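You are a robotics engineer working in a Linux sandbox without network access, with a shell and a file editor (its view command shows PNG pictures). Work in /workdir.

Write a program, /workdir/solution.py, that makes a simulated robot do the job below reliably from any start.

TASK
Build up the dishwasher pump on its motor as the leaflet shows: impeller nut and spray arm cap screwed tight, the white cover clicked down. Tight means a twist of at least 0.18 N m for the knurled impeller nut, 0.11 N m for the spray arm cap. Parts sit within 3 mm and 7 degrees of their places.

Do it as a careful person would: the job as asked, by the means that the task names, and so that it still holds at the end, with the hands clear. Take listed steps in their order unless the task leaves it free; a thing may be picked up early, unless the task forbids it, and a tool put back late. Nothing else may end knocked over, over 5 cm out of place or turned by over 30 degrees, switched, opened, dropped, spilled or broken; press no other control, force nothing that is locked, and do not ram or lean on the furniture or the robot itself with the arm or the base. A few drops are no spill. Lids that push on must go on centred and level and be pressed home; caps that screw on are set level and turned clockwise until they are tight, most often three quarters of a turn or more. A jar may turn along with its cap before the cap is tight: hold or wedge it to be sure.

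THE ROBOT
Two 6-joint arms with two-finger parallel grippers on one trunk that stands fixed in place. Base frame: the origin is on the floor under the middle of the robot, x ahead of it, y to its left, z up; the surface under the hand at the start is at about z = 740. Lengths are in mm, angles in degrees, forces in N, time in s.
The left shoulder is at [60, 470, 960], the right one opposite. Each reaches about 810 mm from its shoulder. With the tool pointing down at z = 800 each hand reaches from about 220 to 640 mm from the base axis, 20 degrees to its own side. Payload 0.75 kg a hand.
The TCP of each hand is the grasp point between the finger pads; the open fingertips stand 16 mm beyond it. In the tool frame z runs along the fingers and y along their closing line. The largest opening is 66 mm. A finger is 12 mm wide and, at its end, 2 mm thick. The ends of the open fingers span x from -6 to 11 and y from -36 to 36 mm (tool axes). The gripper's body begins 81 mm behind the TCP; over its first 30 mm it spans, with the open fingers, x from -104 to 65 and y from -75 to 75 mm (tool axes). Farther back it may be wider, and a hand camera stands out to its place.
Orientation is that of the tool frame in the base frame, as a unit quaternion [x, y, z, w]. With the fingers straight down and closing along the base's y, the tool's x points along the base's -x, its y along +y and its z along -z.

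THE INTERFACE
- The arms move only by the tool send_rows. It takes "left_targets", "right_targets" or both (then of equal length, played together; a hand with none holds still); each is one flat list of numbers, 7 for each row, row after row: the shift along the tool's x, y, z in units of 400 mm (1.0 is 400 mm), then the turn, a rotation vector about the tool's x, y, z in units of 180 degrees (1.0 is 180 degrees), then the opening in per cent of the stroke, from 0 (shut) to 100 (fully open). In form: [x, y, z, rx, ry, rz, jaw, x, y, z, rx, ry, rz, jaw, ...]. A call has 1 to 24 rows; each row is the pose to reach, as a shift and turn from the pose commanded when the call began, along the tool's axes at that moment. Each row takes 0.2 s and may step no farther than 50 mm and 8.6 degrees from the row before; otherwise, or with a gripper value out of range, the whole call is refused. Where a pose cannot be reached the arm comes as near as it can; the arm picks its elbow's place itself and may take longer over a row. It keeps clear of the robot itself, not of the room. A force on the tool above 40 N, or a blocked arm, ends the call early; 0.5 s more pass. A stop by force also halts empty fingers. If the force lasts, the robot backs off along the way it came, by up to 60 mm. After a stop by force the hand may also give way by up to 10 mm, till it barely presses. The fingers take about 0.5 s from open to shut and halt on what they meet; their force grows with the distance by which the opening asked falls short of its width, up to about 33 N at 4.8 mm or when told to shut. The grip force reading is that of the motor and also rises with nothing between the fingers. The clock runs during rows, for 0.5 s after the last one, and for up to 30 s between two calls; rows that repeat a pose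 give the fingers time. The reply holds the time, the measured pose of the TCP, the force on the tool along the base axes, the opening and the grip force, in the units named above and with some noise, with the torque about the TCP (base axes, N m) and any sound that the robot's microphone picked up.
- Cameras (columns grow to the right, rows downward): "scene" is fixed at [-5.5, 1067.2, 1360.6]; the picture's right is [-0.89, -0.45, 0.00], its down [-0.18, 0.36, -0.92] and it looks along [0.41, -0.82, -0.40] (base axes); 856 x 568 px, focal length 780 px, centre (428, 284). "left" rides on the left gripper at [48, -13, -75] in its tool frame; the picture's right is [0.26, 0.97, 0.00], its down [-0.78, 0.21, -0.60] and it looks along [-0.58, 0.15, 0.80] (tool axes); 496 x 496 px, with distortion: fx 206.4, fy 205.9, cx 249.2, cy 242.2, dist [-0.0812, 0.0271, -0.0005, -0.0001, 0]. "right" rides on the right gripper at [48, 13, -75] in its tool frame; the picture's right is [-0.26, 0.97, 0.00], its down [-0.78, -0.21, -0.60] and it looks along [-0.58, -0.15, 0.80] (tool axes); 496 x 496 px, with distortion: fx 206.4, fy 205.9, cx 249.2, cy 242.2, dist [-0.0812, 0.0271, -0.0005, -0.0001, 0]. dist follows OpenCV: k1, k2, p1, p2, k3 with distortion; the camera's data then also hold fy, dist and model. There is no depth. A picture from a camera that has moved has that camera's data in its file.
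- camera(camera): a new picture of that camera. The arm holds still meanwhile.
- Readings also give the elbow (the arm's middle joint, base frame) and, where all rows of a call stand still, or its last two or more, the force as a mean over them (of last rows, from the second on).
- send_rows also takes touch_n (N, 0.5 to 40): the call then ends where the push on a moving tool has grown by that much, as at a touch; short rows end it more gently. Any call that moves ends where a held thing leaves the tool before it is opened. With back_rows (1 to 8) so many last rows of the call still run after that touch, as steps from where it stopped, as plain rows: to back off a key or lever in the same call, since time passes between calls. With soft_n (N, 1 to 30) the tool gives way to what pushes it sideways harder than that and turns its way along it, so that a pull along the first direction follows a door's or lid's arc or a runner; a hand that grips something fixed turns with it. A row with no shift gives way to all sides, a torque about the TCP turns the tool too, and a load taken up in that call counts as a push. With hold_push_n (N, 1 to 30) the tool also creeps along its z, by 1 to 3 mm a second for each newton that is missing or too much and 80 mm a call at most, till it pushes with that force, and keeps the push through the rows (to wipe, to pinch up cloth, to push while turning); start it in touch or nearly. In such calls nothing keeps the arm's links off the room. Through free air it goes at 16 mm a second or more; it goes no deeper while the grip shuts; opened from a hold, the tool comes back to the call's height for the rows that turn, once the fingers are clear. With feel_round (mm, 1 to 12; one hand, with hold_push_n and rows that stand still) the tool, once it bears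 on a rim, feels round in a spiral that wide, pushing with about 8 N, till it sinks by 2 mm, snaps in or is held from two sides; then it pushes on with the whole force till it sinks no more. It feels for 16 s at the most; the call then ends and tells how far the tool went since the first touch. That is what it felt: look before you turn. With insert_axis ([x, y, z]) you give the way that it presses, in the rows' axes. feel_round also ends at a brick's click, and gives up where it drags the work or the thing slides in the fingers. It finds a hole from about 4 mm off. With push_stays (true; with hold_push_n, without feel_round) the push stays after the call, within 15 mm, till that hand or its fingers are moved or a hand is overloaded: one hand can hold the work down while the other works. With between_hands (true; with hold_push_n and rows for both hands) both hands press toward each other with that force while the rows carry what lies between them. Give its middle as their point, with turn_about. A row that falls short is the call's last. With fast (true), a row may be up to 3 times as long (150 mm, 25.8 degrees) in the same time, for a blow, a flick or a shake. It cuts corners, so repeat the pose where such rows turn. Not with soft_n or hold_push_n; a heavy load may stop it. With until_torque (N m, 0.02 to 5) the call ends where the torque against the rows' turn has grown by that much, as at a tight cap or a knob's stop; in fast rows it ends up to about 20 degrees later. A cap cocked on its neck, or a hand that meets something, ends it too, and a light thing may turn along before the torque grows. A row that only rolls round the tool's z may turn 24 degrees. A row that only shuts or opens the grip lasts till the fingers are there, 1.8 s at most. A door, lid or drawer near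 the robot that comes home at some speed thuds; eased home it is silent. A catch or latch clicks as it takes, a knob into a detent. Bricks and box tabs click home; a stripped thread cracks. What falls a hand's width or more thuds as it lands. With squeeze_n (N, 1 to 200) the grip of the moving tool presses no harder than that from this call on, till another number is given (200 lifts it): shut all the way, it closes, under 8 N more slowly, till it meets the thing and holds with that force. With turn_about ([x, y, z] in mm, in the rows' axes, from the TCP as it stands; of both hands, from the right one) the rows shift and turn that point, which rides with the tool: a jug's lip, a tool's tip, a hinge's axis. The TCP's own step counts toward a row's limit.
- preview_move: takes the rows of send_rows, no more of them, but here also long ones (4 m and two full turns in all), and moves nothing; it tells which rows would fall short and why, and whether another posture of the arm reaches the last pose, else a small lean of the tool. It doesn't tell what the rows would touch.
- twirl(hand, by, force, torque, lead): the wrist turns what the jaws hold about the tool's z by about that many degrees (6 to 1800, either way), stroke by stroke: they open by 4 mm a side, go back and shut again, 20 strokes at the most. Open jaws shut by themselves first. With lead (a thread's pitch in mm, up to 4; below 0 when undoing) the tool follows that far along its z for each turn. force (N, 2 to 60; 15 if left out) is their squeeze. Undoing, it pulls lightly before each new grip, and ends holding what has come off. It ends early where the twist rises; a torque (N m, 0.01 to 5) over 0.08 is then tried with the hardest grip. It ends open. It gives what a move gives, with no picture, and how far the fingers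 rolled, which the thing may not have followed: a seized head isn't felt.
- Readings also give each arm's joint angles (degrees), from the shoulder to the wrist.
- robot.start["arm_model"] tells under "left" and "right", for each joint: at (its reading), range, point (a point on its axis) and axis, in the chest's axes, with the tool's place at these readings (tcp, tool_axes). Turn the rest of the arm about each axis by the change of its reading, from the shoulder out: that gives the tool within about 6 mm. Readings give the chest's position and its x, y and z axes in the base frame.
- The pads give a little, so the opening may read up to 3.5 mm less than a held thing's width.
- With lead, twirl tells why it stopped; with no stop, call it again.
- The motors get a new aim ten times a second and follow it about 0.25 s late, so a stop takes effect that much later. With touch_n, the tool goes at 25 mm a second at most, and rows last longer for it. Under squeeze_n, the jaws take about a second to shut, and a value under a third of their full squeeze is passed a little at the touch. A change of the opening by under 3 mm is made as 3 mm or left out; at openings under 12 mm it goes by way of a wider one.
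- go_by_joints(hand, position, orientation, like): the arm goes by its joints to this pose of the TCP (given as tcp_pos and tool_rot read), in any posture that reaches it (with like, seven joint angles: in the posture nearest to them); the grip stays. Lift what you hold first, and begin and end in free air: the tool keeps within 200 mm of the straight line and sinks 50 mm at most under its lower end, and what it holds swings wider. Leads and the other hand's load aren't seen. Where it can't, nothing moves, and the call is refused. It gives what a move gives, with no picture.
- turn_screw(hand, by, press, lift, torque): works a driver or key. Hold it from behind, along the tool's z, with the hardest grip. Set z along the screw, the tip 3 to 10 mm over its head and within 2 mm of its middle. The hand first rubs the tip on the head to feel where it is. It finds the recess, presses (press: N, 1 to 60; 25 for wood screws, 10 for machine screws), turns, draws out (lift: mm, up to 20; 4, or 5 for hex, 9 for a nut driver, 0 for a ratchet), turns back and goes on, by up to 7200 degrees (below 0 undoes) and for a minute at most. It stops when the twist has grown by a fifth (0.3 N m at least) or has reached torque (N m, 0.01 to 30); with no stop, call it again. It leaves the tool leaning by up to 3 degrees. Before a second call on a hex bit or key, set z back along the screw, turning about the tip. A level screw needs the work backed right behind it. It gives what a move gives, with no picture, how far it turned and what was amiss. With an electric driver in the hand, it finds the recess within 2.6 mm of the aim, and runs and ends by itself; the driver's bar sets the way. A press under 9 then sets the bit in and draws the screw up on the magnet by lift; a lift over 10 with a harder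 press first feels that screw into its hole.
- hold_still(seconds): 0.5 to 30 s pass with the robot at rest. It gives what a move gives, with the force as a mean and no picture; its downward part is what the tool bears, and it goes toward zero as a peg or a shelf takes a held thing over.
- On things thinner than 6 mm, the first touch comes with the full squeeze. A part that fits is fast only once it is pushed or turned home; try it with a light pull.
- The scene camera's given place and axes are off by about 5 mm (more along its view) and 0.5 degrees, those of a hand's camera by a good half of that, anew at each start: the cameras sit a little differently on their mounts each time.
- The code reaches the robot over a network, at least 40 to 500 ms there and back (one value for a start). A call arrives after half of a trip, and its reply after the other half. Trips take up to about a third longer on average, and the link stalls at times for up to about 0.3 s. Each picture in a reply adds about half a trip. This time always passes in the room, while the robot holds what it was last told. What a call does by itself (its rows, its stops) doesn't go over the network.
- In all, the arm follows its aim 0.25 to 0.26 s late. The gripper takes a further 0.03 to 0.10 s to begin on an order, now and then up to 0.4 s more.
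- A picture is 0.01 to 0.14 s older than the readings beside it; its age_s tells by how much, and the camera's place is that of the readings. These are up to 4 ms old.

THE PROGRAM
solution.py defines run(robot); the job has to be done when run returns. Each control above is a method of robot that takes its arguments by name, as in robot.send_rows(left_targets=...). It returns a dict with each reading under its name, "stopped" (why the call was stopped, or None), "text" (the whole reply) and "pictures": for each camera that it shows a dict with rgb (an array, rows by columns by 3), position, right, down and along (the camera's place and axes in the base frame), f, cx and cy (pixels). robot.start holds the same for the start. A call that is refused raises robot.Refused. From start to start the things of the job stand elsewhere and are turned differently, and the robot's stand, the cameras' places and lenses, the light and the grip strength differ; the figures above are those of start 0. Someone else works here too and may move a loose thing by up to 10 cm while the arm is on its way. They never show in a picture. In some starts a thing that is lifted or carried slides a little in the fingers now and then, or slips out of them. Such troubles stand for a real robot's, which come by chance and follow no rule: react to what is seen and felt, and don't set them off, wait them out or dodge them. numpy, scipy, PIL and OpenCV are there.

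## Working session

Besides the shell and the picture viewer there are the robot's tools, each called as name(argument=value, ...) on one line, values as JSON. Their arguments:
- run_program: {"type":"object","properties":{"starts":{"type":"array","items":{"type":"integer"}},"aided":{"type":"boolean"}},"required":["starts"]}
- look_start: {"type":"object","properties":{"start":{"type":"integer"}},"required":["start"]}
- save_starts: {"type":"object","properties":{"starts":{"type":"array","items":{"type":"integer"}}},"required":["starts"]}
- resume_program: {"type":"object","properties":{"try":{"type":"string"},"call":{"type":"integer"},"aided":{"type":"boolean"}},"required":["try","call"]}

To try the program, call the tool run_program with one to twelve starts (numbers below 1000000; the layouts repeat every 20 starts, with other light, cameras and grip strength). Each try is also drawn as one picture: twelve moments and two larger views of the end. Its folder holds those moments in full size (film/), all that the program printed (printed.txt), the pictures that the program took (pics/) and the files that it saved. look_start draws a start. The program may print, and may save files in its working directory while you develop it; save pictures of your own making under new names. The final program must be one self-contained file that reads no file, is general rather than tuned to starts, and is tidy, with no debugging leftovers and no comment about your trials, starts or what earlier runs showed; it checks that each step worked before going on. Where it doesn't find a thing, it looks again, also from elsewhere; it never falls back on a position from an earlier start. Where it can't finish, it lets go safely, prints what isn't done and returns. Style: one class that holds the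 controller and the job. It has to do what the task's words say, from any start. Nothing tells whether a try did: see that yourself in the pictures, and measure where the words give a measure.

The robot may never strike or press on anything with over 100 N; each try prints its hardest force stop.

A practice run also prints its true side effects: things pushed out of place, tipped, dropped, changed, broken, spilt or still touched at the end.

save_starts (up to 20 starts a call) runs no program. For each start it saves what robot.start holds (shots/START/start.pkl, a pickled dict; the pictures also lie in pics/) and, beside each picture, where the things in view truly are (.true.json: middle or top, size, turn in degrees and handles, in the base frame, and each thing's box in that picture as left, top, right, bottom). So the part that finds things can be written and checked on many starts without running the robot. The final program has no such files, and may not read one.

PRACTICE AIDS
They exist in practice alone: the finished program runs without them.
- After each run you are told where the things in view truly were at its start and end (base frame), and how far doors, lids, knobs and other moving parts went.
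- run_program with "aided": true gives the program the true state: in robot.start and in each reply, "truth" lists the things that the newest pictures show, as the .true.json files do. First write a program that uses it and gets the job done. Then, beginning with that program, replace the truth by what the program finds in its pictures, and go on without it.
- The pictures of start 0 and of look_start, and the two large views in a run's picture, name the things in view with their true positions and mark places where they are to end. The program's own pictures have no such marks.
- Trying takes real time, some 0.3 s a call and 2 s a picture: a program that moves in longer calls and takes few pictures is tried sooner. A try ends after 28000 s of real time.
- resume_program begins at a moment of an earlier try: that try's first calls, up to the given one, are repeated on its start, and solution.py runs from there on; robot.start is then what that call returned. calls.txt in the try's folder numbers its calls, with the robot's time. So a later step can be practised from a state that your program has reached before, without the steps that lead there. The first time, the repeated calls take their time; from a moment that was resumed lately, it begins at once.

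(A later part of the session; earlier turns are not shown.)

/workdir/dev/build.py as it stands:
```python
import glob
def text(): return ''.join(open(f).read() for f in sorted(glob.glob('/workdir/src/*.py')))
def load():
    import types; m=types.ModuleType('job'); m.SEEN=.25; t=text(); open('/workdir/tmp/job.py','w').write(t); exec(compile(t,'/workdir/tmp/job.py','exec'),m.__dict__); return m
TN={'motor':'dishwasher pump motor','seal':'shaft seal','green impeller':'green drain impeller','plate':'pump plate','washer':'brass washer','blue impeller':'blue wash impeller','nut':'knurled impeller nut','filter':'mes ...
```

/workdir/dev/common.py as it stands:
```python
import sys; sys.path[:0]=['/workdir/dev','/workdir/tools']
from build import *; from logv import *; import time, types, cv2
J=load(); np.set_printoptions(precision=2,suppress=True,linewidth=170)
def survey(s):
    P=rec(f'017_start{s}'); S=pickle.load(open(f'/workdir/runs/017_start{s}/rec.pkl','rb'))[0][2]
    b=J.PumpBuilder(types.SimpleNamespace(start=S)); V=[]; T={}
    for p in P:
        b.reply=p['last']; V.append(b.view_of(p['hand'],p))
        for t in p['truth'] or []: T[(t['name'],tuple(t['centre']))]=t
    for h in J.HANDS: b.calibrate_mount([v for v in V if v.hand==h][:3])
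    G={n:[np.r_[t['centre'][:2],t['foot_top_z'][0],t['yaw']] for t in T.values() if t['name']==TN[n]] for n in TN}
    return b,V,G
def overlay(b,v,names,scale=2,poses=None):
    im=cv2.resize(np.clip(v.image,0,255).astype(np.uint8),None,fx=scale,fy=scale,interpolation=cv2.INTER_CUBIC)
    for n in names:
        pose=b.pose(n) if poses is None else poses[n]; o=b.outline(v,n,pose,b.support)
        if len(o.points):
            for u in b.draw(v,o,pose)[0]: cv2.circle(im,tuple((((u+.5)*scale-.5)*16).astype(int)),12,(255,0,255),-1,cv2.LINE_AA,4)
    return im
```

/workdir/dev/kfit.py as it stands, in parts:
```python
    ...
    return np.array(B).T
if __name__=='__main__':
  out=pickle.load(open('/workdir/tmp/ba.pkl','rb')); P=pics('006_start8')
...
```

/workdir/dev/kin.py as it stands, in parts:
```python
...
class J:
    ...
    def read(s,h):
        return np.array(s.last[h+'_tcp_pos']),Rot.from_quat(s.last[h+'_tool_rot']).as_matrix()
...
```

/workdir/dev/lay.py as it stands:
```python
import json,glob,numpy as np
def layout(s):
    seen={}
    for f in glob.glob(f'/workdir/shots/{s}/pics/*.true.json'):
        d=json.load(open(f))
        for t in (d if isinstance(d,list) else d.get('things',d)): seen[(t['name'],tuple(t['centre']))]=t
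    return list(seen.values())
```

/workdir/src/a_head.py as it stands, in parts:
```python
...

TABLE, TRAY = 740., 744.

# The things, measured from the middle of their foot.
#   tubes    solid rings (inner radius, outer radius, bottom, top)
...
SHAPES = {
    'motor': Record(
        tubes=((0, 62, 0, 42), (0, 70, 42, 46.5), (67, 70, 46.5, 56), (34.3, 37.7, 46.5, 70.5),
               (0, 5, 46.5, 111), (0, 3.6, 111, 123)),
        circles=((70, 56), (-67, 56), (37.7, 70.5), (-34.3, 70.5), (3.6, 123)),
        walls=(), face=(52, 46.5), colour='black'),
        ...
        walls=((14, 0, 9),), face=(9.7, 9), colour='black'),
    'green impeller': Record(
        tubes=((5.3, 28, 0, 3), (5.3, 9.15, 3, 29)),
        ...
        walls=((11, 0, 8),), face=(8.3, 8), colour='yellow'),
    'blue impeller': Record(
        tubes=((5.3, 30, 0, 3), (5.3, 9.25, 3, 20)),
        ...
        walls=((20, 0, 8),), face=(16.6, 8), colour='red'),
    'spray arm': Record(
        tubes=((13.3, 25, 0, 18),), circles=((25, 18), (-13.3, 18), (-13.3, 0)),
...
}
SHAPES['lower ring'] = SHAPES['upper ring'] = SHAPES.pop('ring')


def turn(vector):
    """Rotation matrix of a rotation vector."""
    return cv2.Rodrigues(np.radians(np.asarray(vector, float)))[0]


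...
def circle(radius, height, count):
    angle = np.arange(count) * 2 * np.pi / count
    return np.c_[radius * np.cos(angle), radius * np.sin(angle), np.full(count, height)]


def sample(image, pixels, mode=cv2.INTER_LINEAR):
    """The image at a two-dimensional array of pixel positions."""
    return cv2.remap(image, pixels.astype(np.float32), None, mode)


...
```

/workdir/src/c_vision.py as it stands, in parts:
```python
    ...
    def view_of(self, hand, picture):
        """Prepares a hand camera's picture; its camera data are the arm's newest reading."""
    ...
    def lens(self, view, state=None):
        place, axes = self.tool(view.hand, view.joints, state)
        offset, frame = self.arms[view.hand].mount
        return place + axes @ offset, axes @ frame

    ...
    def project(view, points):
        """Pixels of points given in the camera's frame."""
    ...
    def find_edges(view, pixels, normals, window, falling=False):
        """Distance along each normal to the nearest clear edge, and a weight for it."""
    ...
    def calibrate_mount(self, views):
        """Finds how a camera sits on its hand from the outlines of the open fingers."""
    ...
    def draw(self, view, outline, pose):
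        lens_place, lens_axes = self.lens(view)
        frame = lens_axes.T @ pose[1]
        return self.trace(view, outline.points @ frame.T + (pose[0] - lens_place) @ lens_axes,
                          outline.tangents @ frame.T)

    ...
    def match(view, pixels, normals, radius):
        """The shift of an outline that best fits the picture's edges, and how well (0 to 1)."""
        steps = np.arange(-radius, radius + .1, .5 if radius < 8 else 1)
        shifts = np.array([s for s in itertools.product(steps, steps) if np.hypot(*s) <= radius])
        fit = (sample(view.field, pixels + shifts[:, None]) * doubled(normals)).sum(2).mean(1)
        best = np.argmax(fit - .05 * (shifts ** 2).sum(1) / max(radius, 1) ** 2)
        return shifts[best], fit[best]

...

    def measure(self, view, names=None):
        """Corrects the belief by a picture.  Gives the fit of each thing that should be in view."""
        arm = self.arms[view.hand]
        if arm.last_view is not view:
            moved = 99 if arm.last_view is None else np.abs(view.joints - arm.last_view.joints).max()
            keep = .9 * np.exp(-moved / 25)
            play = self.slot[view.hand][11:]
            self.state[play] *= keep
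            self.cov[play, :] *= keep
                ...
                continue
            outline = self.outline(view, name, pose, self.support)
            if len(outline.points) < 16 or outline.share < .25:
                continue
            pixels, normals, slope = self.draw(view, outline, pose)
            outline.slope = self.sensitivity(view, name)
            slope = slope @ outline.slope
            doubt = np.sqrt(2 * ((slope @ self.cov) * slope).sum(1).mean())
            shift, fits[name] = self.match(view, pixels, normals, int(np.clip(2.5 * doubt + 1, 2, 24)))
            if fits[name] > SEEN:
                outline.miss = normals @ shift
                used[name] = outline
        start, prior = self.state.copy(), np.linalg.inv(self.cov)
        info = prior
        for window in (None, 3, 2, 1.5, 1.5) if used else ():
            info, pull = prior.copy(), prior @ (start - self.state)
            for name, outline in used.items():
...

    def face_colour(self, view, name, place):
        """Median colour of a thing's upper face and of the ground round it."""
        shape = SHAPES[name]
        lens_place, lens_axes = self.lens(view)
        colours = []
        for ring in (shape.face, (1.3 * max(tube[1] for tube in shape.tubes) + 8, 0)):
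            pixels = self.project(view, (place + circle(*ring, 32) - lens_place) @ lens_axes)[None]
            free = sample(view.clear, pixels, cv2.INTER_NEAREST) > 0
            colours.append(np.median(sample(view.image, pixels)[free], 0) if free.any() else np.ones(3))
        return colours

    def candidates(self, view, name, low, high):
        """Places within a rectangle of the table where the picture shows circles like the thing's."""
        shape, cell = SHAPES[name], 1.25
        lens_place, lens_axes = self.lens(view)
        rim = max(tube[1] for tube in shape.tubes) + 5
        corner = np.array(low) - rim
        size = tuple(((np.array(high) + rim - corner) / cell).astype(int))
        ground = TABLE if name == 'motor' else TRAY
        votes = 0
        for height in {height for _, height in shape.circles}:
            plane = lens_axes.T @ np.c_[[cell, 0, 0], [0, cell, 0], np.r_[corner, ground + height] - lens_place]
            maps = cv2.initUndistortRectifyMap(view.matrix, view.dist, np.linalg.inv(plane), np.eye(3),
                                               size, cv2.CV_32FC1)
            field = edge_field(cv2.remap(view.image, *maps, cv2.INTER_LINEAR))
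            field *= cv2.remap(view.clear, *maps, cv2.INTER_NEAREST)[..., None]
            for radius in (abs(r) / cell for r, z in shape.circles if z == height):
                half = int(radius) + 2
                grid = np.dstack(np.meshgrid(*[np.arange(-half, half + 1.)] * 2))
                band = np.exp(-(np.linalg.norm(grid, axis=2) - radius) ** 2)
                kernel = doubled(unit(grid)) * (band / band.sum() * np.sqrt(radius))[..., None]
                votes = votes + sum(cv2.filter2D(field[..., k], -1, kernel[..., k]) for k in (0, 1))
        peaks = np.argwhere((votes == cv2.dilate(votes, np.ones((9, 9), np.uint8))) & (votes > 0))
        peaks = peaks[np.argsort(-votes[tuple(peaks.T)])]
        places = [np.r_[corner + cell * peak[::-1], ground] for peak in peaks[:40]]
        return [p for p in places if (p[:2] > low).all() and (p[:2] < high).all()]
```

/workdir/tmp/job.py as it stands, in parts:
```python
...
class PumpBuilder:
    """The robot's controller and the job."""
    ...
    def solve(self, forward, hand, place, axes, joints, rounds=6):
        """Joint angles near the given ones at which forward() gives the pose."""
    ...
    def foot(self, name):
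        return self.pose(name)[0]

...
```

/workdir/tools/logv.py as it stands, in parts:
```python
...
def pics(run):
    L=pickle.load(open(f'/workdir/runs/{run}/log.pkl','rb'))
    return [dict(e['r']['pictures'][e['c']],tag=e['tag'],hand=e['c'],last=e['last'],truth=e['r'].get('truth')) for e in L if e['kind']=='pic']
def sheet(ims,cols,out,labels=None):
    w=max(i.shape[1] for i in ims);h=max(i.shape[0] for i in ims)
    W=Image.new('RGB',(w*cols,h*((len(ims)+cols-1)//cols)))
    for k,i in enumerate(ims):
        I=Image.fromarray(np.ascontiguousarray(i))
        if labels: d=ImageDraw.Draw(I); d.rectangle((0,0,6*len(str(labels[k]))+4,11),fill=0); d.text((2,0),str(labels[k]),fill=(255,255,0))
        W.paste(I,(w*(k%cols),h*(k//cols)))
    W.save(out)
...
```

```bash
cd /workdir; export OMP_NUM_THREADS=1 OPENBLAS_NUM_THREADS=1
python - <<'E'
s=open('src/c_vision.py').read()
i=s.index("    def face_colour"); j=s.index("    def candidates")
s=s[:i]+'''    def colour_fits(self, view, name, place):
        """Whether a thing standing here would have its colour in the picture."""
        shape = SHAPES[name]
        lens_place, lens_axes = self.lens(view)
        colours = []
        for ring in (shape.face, (1.3 * radius_of(name) + 8, 0)):
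            pixels = self.project(view, (place + circle(*ring, 32) - lens_place) @ lens_axes)[None]
            free = sample(view.clear, pixels, cv2.INTER_NEAREST) > 0
            if not free.any():
                return False
            colours.append(np.median(sample(view.image, pixels)[free], 0) + 1)
        (red, green, blue), light = colours[0], colours[0].sum() / colours[1].sum()
        grey = colours[0].max() < 1.28 * colours[0].min()
        return {'black': grey and light < .78,
                'pale': grey and light > .95,
                'green': green > 1.1 * max(red, blue),
                'blue': blue > 1.45 * red and blue > 1.2 * green,
                'yellow': blue < .8 * green and .95 * green < red < 1.33 * green and light > .8,
                'red': red > 1.33 * max(green, blue)}[shape.colour]

'''+s[j:]
s=s.replace("rim = max(tube[1] for tube in shape.tubes) + 5","rim = radius_of(name) + 5")
s=s.rstrip('\n')+'''

    def find(self, name, views, low, high):
        """Searches the pictures for a thing that stands free of the known ones, and measures it."""
        others = [other for other in self.support if other != name]
        sightings = []
        for view in views:
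            for place in self.candidates(view, name, low, high)[:15]:
                pose = (place, np.eye(3))
                if any(np.linalg.norm((self.foot(other) - place)[:2]) < .8 * (radius_of(other) + radius_of(name))
                       for other in others if self.support[other] == 'table'):
                    continue
                outline = self.outline(view, name, pose, others)
                if len(outline.points) >= 12 and outline.share > .5 and self.colour_fits(view, name, place):
                    fit = self.match(view, *self.draw(view, outline, pose)[:2], 2)[1]
                    if fit > SEEN:
                        sightings.append(Record(view=view, place=place, score=(fit - SEEN) * outline.share))
        for sighting in sightings:
            near = [s for s in sightings if np.linalg.norm(s.place - sighting.place) < 30]
            sighting.backing = 2 * sighting.score + sum(
                max([s.score for s in near if s.view is view], default=0) for view in views)
        best = max(sightings, key=lambda sighting: sighting.backing, default=None)
        if best is None or best.score < .15:
            return False
        self.lay(name, best.place, 40)
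        self.measure(best.view, [name], search=3)
        for view in views:
            if view is not best.view:
                self.measure(view, [name])
        return True

'''
s=s.replace("def measure(self, view, names=None):","def measure(self, view, names=None, search=24):").replace("int(np.clip(2.5 * doubt + 1, 2, 24))","int(np.clip(2.5 * doubt + 1, 2, search))")
open('src/c_vision.py','w').write(s)
s=open('src/a_head.py').read()
s=s.replace("def turn(vector):",'''def radius_of(name):
    return max(tube[1] for tube in SHAPES[name].tubes)


def turn(vector):''')
s=s.replace("TABLE, TRAY = 740., 744.\n","TABLE, TRAY = 740., 744.\nSEEN = .28                      # least fit of an outline at which a thing counts as seen\n")
open('src/a_head.py','w').write(s)
E
cat > dev/t3.py <<'E'
from common import *
ORDER={'left':['green impeller','blue impeller','plate','filter','motor','washer','seal','nut'],'right':['lower ring','upper ring','cover','spray arm','cap']}
def run(s):
    b,V,G=survey(s); t0=time.time(); msg=''
    for h in J.HANDS:
        W=[v for v in V if v.hand==h]
        for n in ORDER[h]:
            lo,hi=((250,-200),(720,200)) if n=='motor' else ((200,-50),(780,560)) if h=='left' else ((200,-600),(780,50))
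            ok=b.find(n,W,lo,hi)
            if not ok: msg+=f' MISSING {n}'
        for v in W: b.measure(v)
    E={n:min((b.foot(n)-g[:3] for g in G[n]),key=np.linalg.norm) for n in b.support}
    print(s,round(time.time()-t0,1),msg,' '.join(f"{n[:3]} {e[0]:.0f},{e[1]:.0f},{e[2]:.0f}" for n,e in E.items()))
    return b,V,G
if __name__=='__main__':
    for s in range(20,30):
        b,V,G=run(s)
        for h in J.HANDS: print('    ',b.state[b.slot[h]][:11])
E
python dev/t3.py
```

```text
20 9.7  gre 3,-0,1 blu 3,-1,-1 pla 4,1,-0 fil 3,-1,-0 mot 2,-1,0 was 3,-1,-0 sea 2,-0,-0 nut 4,-1,-1 low 1,-1,0 upp 1,-2,-1 cov 2,-1,-0 spr 2,-2,-1 cap 1,-1,-0
     [-1.64 -0.46 -0.26  4.13 -1.5   2.26 -2.8   0.41  3.57  0.36  0.89]
     [-0.45 -0.06 -0.1   0.56  0.75 -0.43  3.23  0.45  3.52 -0.07  0.5 ]
21 9.7  gre -1,-4,-0 blu -1,-7,-0 pla 1,-4,0 fil 1,-6,3 mot -4,-8,-0 was -1,-5,-1 sea -2,-4,-0 nut 1,-8,-1 low -1,-6,0 upp -1,-6,1 cov 0,-5,2 spr 1,-6,-1 cap -1,-6,-2
     [-0.87 -0.33  0.61 -0.35 -1.38  3.39  0.5   3.51  3.21  0.02  0.06]
     [ 0.91 -0.58  0.1  -2.79 -0.26 -2.31 -0.35 -3.19  3.8  -0.64  0.57]
22 9.7  gre 3,0,1 blu 4,1,2 pla 2,0,1 fil 2,1,2 mot 7,-0,-0 was 5,1,1 sea 4,-1,1 nut 5,3,1 low -2,1,0 upp -1,2,0 cov 1,0,1 spr -2,1,-1 cap -2,2,-1
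     [ 1.16  0.07 -0.31 -1.87 -0.44 -0.84 -1.97 -0.78  0.3  -0.21  0.01]
     [-1.82  0.08 -0.67  3.76  2.11  0.69  1.63  1.07  2.47  0.46  0.51]
23 9.6  gre 1,3,0 blu 1,4,0 pla 1,3,-1 fil 0,4,2 mot 3,3,-0 was 2,3,0 sea 2,3,0 nut 1,4,1 low 3,2,1 upp 3,1,2 cov 4,2,1 spr 4,2,1 cap 3,2,-1
     [-0.63 -0.08  0.41  3.05 -0.86 -1.37 -1.08 -0.66  0.39  0.22 -0.29]
     [-0.49 -0.6  -0.23  1.82 -0.08  0.88  1.14  0.8   2.39 -0.45  0.46]
24 9.7  gre 2,-4,-1 blu 3,-5,-0 pla 3,-4,-0 fil 2,-5,0 mot 1,-6,0 was 3,-5,-1 sea 2,-5,-0 nut 3,-5,1 low 2,-4,0 upp 2,-4,0 cov 2,-4,1 spr 2,-4,-1 cap 2,-3,-1
     [ 0.09 -0.21  0.49 -1.53 -1.51  0.62 -0.53  0.64  3.17 -0.08  0.12]
     [-0.35 -0.29 -0.27  0.08  0.07  1.55  0.34 -0.43  4.38 -0.28  0.71]
25 9.7  gre 2,0,1 blu 2,-1,-1 pla 4,1,0 fil 2,-1,0 mot 1,-0,-0 was 2,0,-0 sea 2,1,1 nut 3,-1,-1 low -1,-0,1 upp -0,-1,2 cov -0,-1,3 spr -1,-1,1 cap -0,-0,-1
     [-0.93  0.07  0.1   2.34 -1.55  0.67 -1.67  0.88  2.82  0.14  0.15]
     [-0.8   0.18 -0.12  1.8   0.68 -2.81  1.81 -0.38  4.04 -0.1   0.33]
26 10.2  gre 8,1,1 blu 8,1,-0 pla 7,2,1 fil 7,1,2 mot 9,1,-0 was 8,1,-0 sea 8,1,0 nut 9,1,0 low 8,-0,0 upp 9,0,0 cov 9,0,1 spr 9,-1,-0 cap 8,-0,-0
     [-1.24 -0.16 -0.64  4.19 -1.47  2.36 -0.75 -1.67  1.01  0.14  0.5 ]
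     [ 0.55  0.28 -1.17 -2.4  -0.84  0.15  0.63  1.98  2.08 -0.15  0.75]
27 9.7  gre 3,-3,-0 blu 3,-4,1 pla 5,-2,0 fil 3,-4,0 mot 1,-5,-0 was 2,-3,-0 sea 2,-2,-0 nut 3,-5,1 low -3,-3,1 upp -2,-3,1 cov -2,-4,1 spr -4,-4,-1 cap -2,-2,-0
     [-0.87  0.02 -0.64  1.22 -1.09  1.92 -1.71 -0.37 -0.61 -0.1   0.3 ]
     [-0.29  0.02 -0.36 -1.54  2.12 -0.65  1.9   1.14  1.42  0.3   0.74]
28 9.5  gre 6,-2,1 blu 7,-2,-0 pla 8,-1,1 fil 7,-1,0 mot 5,-2,-0 was 6,-2,1 sea 5,-2,-0 nut 7,-2,1 low 4,-3,-1 upp 3,-3,0 cov 4,-3,1 spr 3,-4,-1 cap 3,-2,-1
     [ 0.37  0.12 -0.31 -2.17 -1.44  1.25 -0.24  4.47  2.17 -0.29  0.14]
     [-1.44  0.02 -0.09  4.04 -0.89  1.27  0.09 -4.73  4.85  0.14  0.56]
29 9.6  gre -4,4,0 blu -3,4,-0 pla -2,5,0 fil -3,4,2 mot -3,3,-0 was -3,4,-1 sea -4,4,2 nut -2,4,1 low -4,2,2 upp -3,2,0 cov -3,2,0 spr -3,1,-1 cap -3,1,-1
     [-1.96  0.03 -0.14  5.99  0.29  0.06 -1.22  0.27 -0.34  0.26 -0.01]
     [ 0.77 -0.34 -0.51 -1.65  1.94  4.47  1.8   0.53  1.32  0.11  0.83]
```

```bash
cd /workdir; export OMP_NUM_THREADS=1 OPENBLAS_NUM_THREADS=1
cat >> dev/common.py <<'E'
def crop(b,v,n,size=300,marks=True,pose=None,pad=1.15):
    pose=pose or b.pose(n); o=b.outline(v,n,pose,b.support)
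    if len(o.points)<3: return np.zeros((size,size,3),np.uint8)
    uv=b.draw(v,o,pose)[0]; lo=uv.min(0);hi=uv.max(0);c=(lo+hi)/2;s=max(hi-lo)/2*pad+5; k=size/(2*s); org=c-s
    M=np.array([[1/k,0,org[0]-.5+.5/k],[0,1/k,org[1]-.5+.5/k]])
    im=cv2.warpAffine(np.clip(v.image,0,255).astype(np.uint8),M,(size,size),flags=cv2.INTER_CUBIC|cv2.WARP_INVERSE_MAP)
    if J.SHAPES[n].colour=='black': im=((im/255.)**.6*255).astype(np.uint8)
    if marks:
        for u in uv: cv2.circle(im,tuple((((u-org+.5)*k-.5)*16).astype(int)),14,(255,0,255),-1,cv2.LINE_AA,4)
    return im[::-1,::-1]
E
cat > dev/t4.py <<'E'
from common import *
P=pics('006_start8'); S=pickle.load(open('/workdir/shots/8/start.pkl','rb'))
b=J.PumpBuilder(types.SimpleNamespace(start=S)); V=[]
P=[p for p in P if p['hand']!='scene']
for p in P: b.reply=p['last']; V.append(b.view_of(p['hand'],p))
print([(p['hand'][0],p['tag']) for p in P])
for h in J.HANDS: b.calibrate_mount([v for v in V if v.hand==h][:4])
from lay import layout
L=layout(8); k=0
for n in TN:
    t=[t for t in L if t['name']==TN[n]][n=='upper ring']; b.lay(n,t['centre'],.5)
for r in range(2):
  F=[b.measure(v) for v in V]
for h in J.HANDS: print(b.state[b.slot[h]])
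for n in TN: print(n,b.foot(n),[round(float(f[n]),2) for f in F if n in f])
pickle.dump((b.state,b.cov),open('/workdir/tmp/s8.pkl','wb'))
ims=[]
for n in sys.argv[1:]:
    order=sorted([i for i in range(len(V)) if n in F[i]],key=lambda i:np.linalg.norm(b.lens(V[i])[0]-b.foot(n)))[:3]
    for i in order: b.measure(V[i]); ims+=[crop(b,V[i],n,330,False),crop(b,V[i],n,330)]
sheet(ims,6,'/workdir/tmp/s.png')
E
python dev/t4.py cover cap "spray arm" motor
```

```text
[('l', 'shaft seal'), ('l', 'shaft seal'), ('l', 'shaft seal'), ('l', 'shaft seal'), ('l', 'green drain impeller'), ('l', 'green drain impeller'), ('l', 'green drain impeller'), ('l', 'green drain impeller'), ('l', 'pump plate'), ('l', 'pump plate'), ('l', 'pump plate'), ('l', 'pump plate'), ('l', 'brass washer'), ('l', 'brass washer'), ('l', 'brass washer'), ('l', 'brass washer'), ('l', 'blue wash impeller'), ('l', 'blue wash impeller'), ('l', 'blue wash impeller'), ('l', 'blue wash impeller'), ('l', 'knurled impeller nut'), ('l', 'knurled impeller nut'), ('l', 'knurled impeller nut'), ('l', 'knurled impeller nut'), ('l', 'mesh filter'), ('l', 'mesh filter'), ('l', 'mesh filter'), ('l', 'mesh filter'), ('l', 'dishwasher pump motor'), ('l', 'dishwasher pump motor'), ('l', 'dishwasher pump motor'), ('l', 'dishwasher pump motor'), ('l', 'dishwasher pump motor'), ('l', 'dishwasher pump motor'), ('l', 'dishwasher pump motor'), ('l', 'dishwasher pump motor'), ('r', 'dishwasher pump motor'), ('r', 'dishwasher pump motor'), ('r', 'dishwasher pump motor'), ('r', 'dishwasher pump motor'), ('r', 'pump cover'), ('r', 'pump cover'), ('r', 'pump cover'), ('r', 'pump cover'), ('r', 'red bearing ring'), ('r', 'red bearing ring'), ('r', 'red bearing ring'), ('r', 'red bearing ring'), ('r', 'spray arm cap'), ('r', 'spray arm cap'),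 ('r', 'spray arm cap'), ('r', 'spray arm cap'), ('r', 'spray arm'), ('r', 'spray arm'), ('r', 'spray arm'), ('r', 'spray arm')]
[ 0.66 -0.15 -0.44 -2.09 -0.92  1.17 -5.06  2.3   1.41  0.01  0.5   0.13  0.12  0.08 -0.2  -0.04  0.07]
[-0.95 -0.29  0.04  3.94 -0.91  1.53 -0.09 -5.46  3.03  0.09  0.69  0.3  -0.11  0.05  0.13  0.79  0.19]
motor [371.58  11.41 740.  ] [0.57, 0.64, 0.53, 0.65, 0.51, 0.53, 0.62, 0.63, 0.78, 0.7, 0.73, 0.66, 0.67, 0.55, 0.64, 0.7, 0.79, 0.76, 0.68, 0.65, 0.55, 0.6, 0.48]
seal [320.73 179.44 744.72] [0.64, 0.71, 0.62, 0.63, 0.62, 0.54, 0.58, 0.69, 0.64, 0.62, 0.69]
green impeller [391.1  270.33 744.19] [0.48, 0.48, 0.48, 0.34, 0.53, 0.37, 0.49, 0.46, 0.39, 0.43, 0.49, 0.43]
plate [366.01 398.55 745.2 ] [0.65, 0.72, 0.78, 0.65, 0.76, 0.79]
washer [390.81 177.71 744.8 ] [0.68, 0.62, 0.63, 0.62, 0.58, 0.61, 0.71, 0.62, 0.52, 0.6, 0.5, 0.56, 0.55, 0.67, 0.62, 0.64, 0.64, 0.51]
blue impeller [476.48 205.36 744.11] [0.44, 0.5, 0.5, 0.46, 0.39, 0.31, 0.49, 0.61, 0.52, 0.61, 0.6, 0.6, 0.59, 0.44, 0.51, 0.64, 0.57, 0.43, 0.47, 0.47, 0.42, 0.43, 0.36, 0.4]
nut [556.79 203.42 744.06] [0.6, 0.66, 0.54, 0.57, 0.56, 0.58, 0.6, 0.64, 0.67, 0.62, 0.67, 0.53, 0.65, 0.66, 0.71, 0.55, 0.62, 0.58, 0.52, 0.32, 0.48]
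filter [510.16 354.95 744.95] [0.81, 0.68, 0.66, 0.62, 0.72, 0.83, 0.7, 0.62, 0.73]
cover [ 481.99 -208.51  744.59] [0.34, 0.53, 0.49, 0.47, 0.45, 0.33, 0.35, 0.54, 0.47, 0.41, 0.59, 0.45, 0.63, 0.49, 0.5, 0.78, 0.44, 0.51, 0.37, 0.47, 0.68]
lower ring [ 372.73 -166.12  744.16] [0.61, 0.68, 0.68, 0.59, 0.58, 0.74, 0.71, 0.66, 0.68, 0.78, 0.71, 0.76, 0.67, 0.68, 0.66, 0.62]
upper ring [ 322.11 -279.13  744.8 ] [0.66, 0.63, 0.71, 0.71, 0.64, 0.68, 0.67, 0.68, 0.58]
spray arm [ 399.11 -351.62  743.25] [0.72, 0.71, 0.69, 0.64, 0.73, 0.67, 0.66]
cap [ 291.5  -204.75  741.88] [0.42, 0.36, 0.49, 0.42, 0.41, 0.39, 0.66, 0.52, 0.46, 0.41, 0.5, 0.44, 0.48]
```

View /workdir/tmp/s.png

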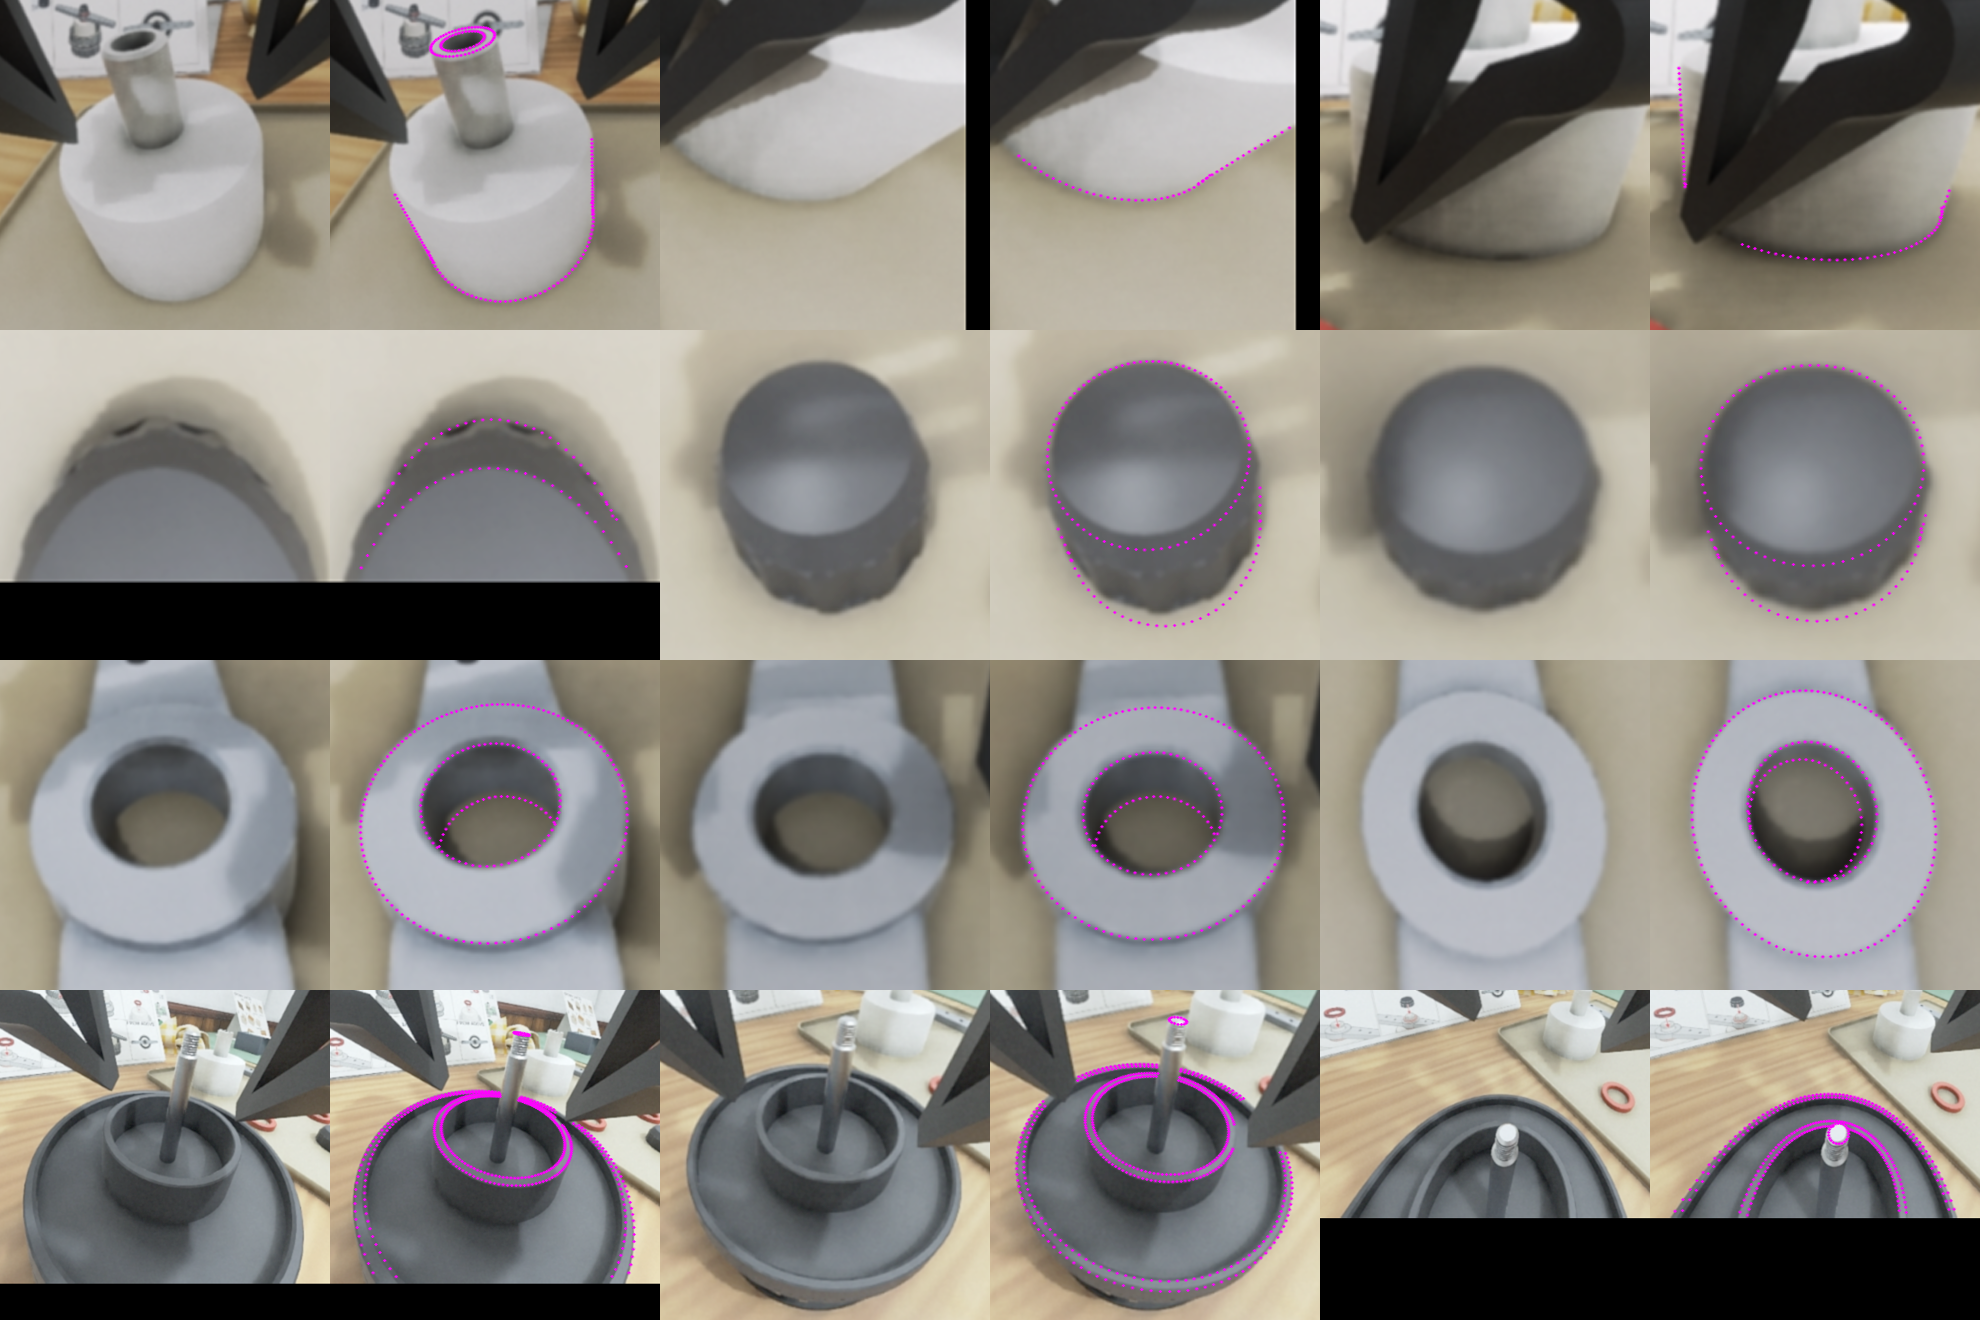

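```bash
cd /workdir; export OMP_NUM_THREADS=1 OPENBLAS_NUM_THREADS=1
sed -i 's/\[:3\]$/[1:4]/; s/330/260/g' dev/t4.py; python dev/t4.py seal "green impeller" plate washer "blue impeller" nut "lower ring" >/dev/null
```

```text
(no output)
```

View /workdir/tmp/s.png

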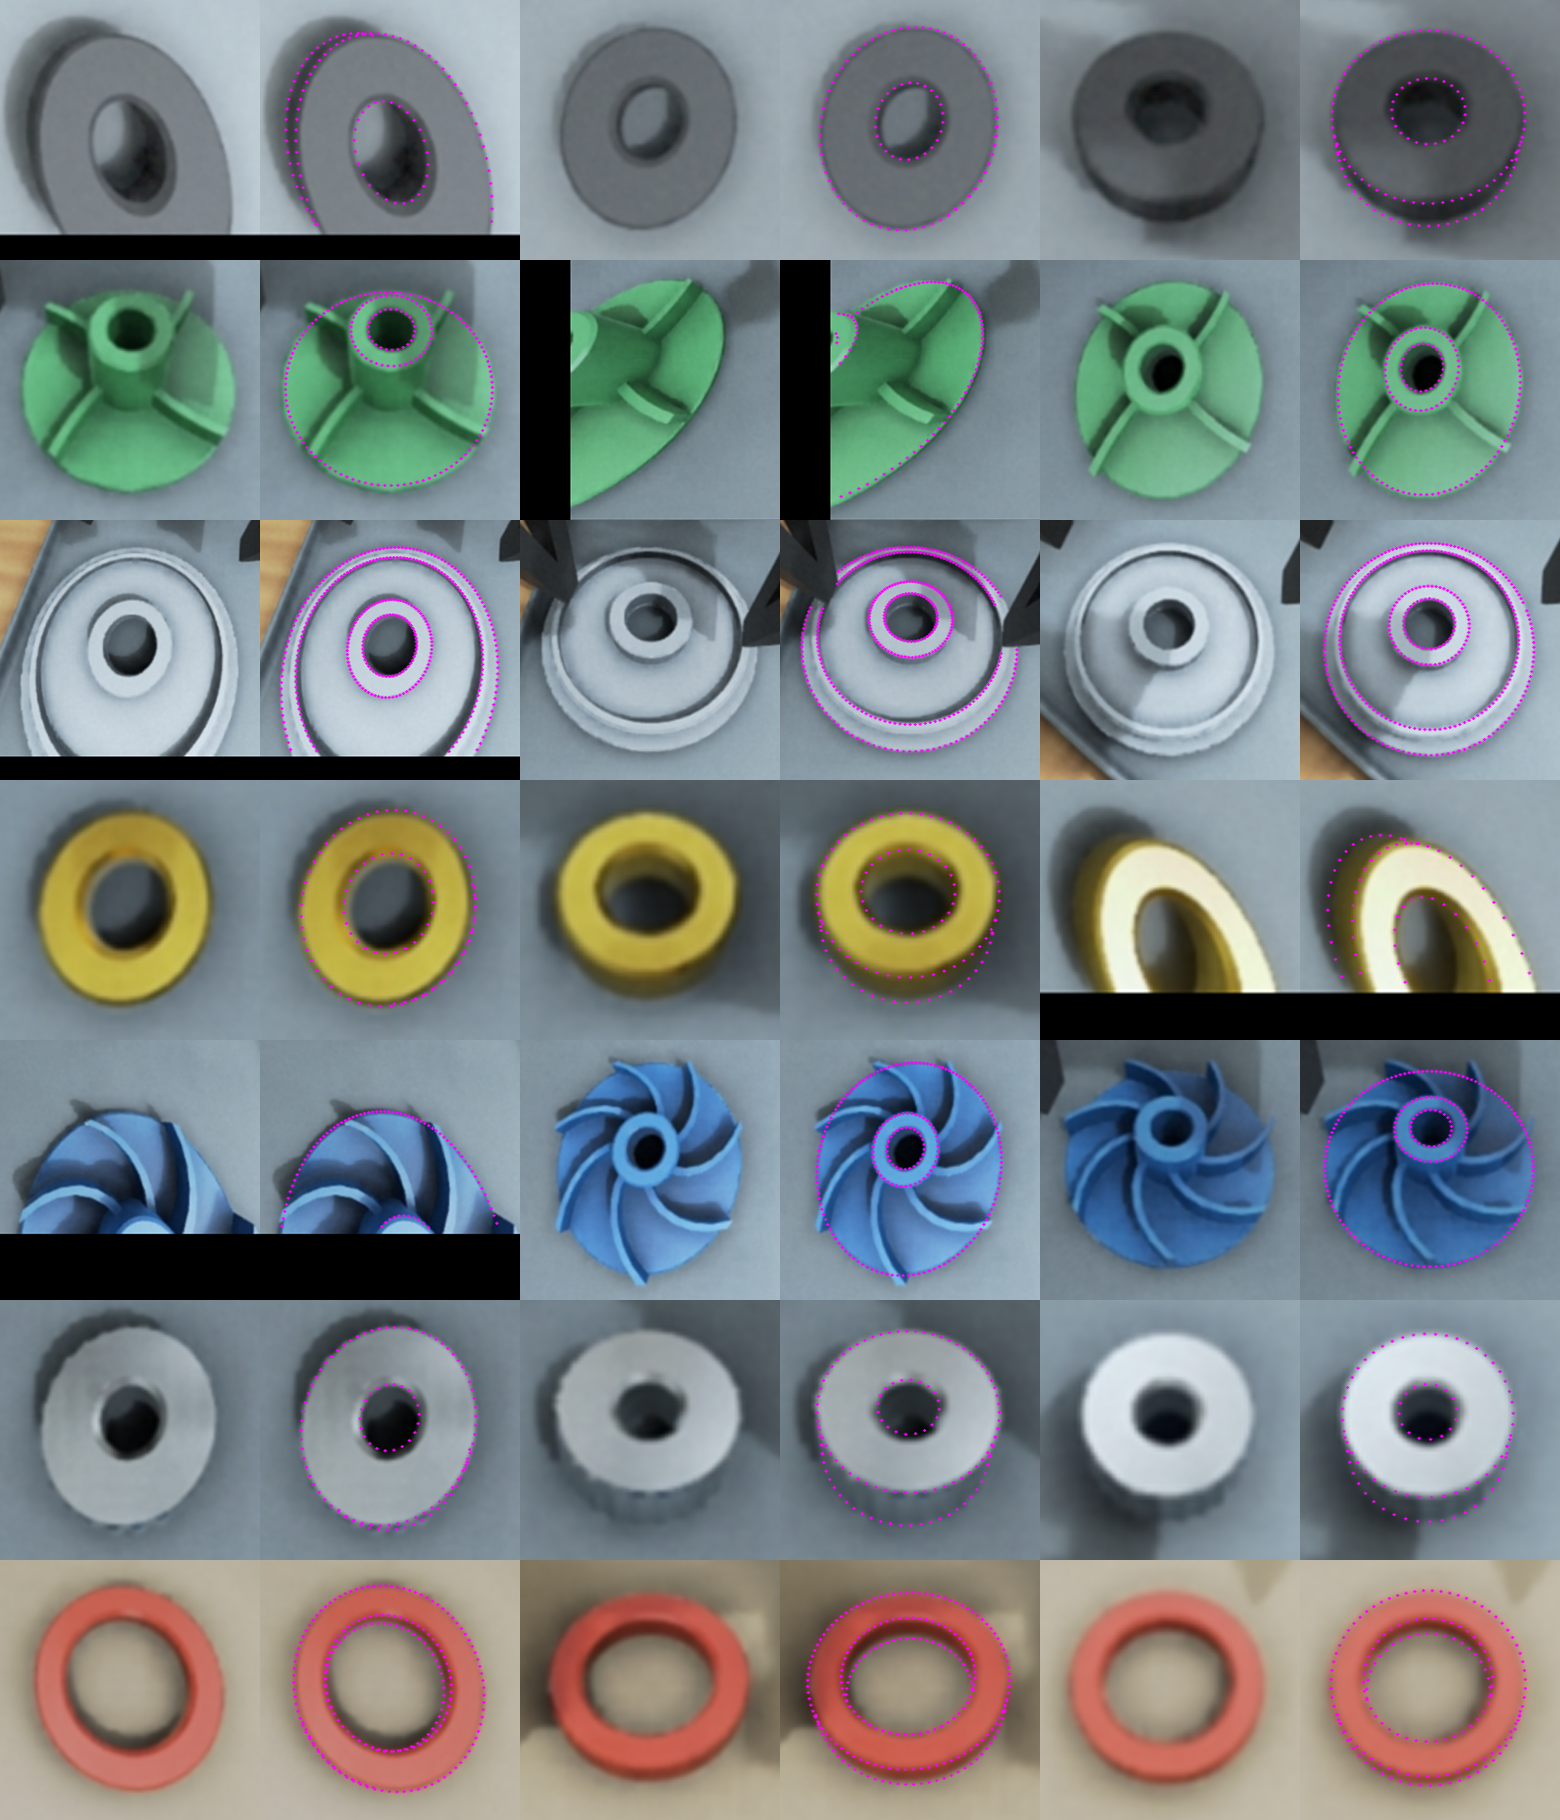

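```bash
cd /workdir; export OMP_NUM_THREADS=1 OPENBLAS_NUM_THREADS=1
cat > dev/t5.py <<'E'
from common import *
from lay import layout
SH=J.SHAPES
SH['cover'].tubes=((0,44.5,0,53),(8.4,12.3,53,102)); SH['cover'].circles=((45,53),(46,0),(12.3,102),(-8.4,102)); SH['cover'].walls=((45.7,0,50),)
SH['cap'].tubes=((0,17.5,0,15),(0,16,15,22)); SH['cap'].circles=((16.7,23),(18.5,0)); SH['cap'].walls=((19,0,15),)
for n,r in(('green impeller',28),('blue impeller',30)):
    SH[n].tubes=((5.3,r-.5,0,1),)+SH[n].tubes[1:]; SH[n].circles=((r,1.5),)+SH[n].circles[1:]
P=pics('006_start8'); S=pickle.load(open('/workdir/shots/8/start.pkl','rb'))
b=J.PumpBuilder(types.SimpleNamespace(start=S)); V=[]
P=[p for p in P if p['hand']!='scene']
for p in P: b.reply=p['last']; V.append(b.view_of(p['hand'],p))
for h in J.HANDS: b.calibrate_mount([v for v in V if v.hand==h][:4])
L=layout(8)
for n in TN:
    t=[t for t in L if t['name']==TN[n]][n=='upper ring']; b.lay(n,t['centre'],.3); b.cov[b.slot[n][2],b.slot[n][2]]=.0001
sets=[(b,V)]
for s in range(20,26):
    b,V,G=survey(s)
    for n in TN:
        g=G[n][n=='upper ring']; b.lay(n,g,.3); b.cov[b.slot[n][2],b.slot[n][2]]=.0001; b.state[b.slot[n][2]]=g[2]
    for v in V:
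        for n in('filter','plate','motor','green impeller','cover','lower ring'): b.measure(v,[n])
    sets.append((b,V))
for rnd in range(4):
    A={}
    for b,V in sets:
        for v in V:
            F=b.measure(v)
            for n,f in F.items():
                if f<.35: continue
                pose=b.pose(n); o=b.outline(v,n,pose,b.support); px,nr,sl=b.draw(v,o,pose); miss,w=b.find_edges(v,px,nr,1.5)
                la=b.lens(v)[1]; rad=np.hypot(*o.points[:,:2].T); er=np.c_[o.points[:,:2]/rad[:,None],0*rad]
                dr=(sl[:,:3]*(er@la)).sum(1); dz=sl[:,:3]@(J.UP@la); k=SH[n]; m=len(k.circles)+len(k.walls); Jm=np.zeros((len(px),2*m+3))
                for i,(r,z) in enumerate(k.circles):
                    sel=(abs(rad-abs(r))<1e-6)&(abs(o.points[:,2]-z)<1e-6); Jm[sel,2*i]=dr[sel]; Jm[sel,2*i+1]=dz[sel]
                for i,(r,*_) in enumerate(k.walls):
                    sel=abs(o.tangents[:,2])>.9; Jm[sel,2*(i+len(k.circles))]=dr[sel]
                Jm[:,-3]=sl[:,:3]@la[0]; Jm[:,-2]=sl[:,:3]@la[1]; Jm[:,-1]=1
                w=w*min(1,40/len(w))/.4**2; H=Jm.T@(Jm*w[:,None]); g=Jm.T@(w*miss); H[-3:,-3:]+=np.diag([1/.2**2,1/.2**2,1/.2**2])
                Hi=np.linalg.inv(H[-3:,-3:]); key=n.replace('upper','lower'); a=A.setdefault(key,[0,0]); a[0]=a[0]+H[:-3,:-3]-H[:-3,-3:]@Hi@H[-3:,:-3]; a[1]=a[1]+g[:-3]-H[:-3,-3:]@Hi@g[-3:]
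    for n,(H,g) in A.items():
        d=np.linalg.solve(H+np.eye(len(g)),g)*1.3; k=SH[n]
        k.circles=tuple((round(float(r+np.sign(r)*d[2*i]),2),round(float(z+d[2*i+1]),2)) for i,(r,z) in enumerate(k.circles))
        k.walls=tuple((round(float(r+d[2*(i+len(k.circles))]),2),z0,z1) for i,(r,z0,z1) in enumerate(k.walls))
        if rnd==0: k.tubes=tuple((a+.5 if a else 0,o-.5,z0+.3,z1-.7) for a,o,z0,z1 in k.tubes)
        if rnd>=2: print(n,k.circles,k.walls)
for b,V in sets: print(b.state[b.slot['left']][6:9],b.state[b.slot['right']][6:9])
E
time python dev/t5.py
```

```text
motor ((69.77, 55.86), (-66.95, 56.54), (37.65, 70.07), (-34.09, 70.35), (3.77, 122.93)) ()
seal ((14.04, 9.01), (14.22, 1.62), (-5.44, 8.46)) ((14.13, 0, 9),)
green impeller ((28.57, 2.77), (9.49, 28.61), (-5.2, 28.84)) ()
washer ((10.51, 8.1), (10.81, 0.82), (-5.55, 7.55)) ((10.49, 0, 8),)
cover ((44.92, 54.94), (46.43, -0.07), (12.08, 101.65), (-8.49, 101.01)) ((46.24, 0, 50),)
blue impeller ((30.16, 1.3), (9.34, 19.91), (-5.23, 20.04)) ()
cap ((16.94, 22.12), (19.68, 1.93)) ((19.71, 0, 15),)
plate ((45.93, 3.25), (-37.96, 8.84), (16.74, 12.18), (-10.65, 12.76)) ()
nut ((12.45, 12.12), (12.74, 0.68), (-4.25, 11.24)) ((12.26, 0, 12),)
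filter ((65.35, 45.06), (-61.5, 44.86)) ()
lower ring ((19.81, 7.93), (20.17, 1.4), (-13.3, 7.53), (-13.21, 1.15)) ((20.01, 0, 8),)
spray arm ((24.64, 17.79), (-13.17, 17.1), (-13.36, 0.83)) ()
motor ((69.77, 55.85), (-66.96, 56.66), (37.66, 70.04), (-34.07, 70.32), (3.8, 122.86)) ()
seal ((14.04, 9.02), (14.24, 1.73), (-5.44, 8.48)) ((14.13, 0, 9),)
green impeller ((28.58, 2.87), (9.53, 28.67), (-5.17, 28.91)) ()
washer ((10.49, 8.14), (10.79, 0.83), (-5.55, 7.56)) ((10.32, 0, 8),)
cover ((44.89, 55.06), (46.38, -0.18), (11.96, 101.6), (-8.51, 100.96)) ((46.22, 0, 50),)
blue impeller ((30.18, 1.27), (9.34, 19.89), (-5.23, 20.02)) ()
cap ((16.94, 22.03), (19.75, 2.02)) ((19.72, 0, 15),)
plate ((45.92, 3.26), (-37.95, 8.86), (16.75, 12.15), (-10.65, 12.76)) ()
nut ((12.45, 12.11), (12.74, 0.67), (-4.25, 11.23)) ((12.22, 0, 12),)
filter ((65.37, 45.07), (-61.51, 44.87)) ()
lower ring ((19.8, 7.92), (20.19, 1.44), (-13.31, 7.52), (-13.19, 1.21)) ((20.01, 0, 8),)
spray arm ((24.63, 17.72), (-13.17, 17.03), (-13.32, 0.88)) ()
[-5.08  1.75  1.15] [-0.86 -5.91  3.64]
[-3.19 -1.4  -5.72] [ 2.21 -1.41  0.81]
[-0.39  2.44  4.72] [ 1.37  3.86 -0.54]
[-2.45  2.44  0.31] [-16.18  10.14   4.41]
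[-0.22 -2.09  3.35] [-1.01 -1.25  0.01]
[-2.89  1.47  4.62] [ 1.01 -0.07  2.9 ]
[-5.57 -2.93  2.71] [ 5.37 -0.06  0.28]
real	0m35.601s
user	0m34.115s
sys	0m1.763s
```

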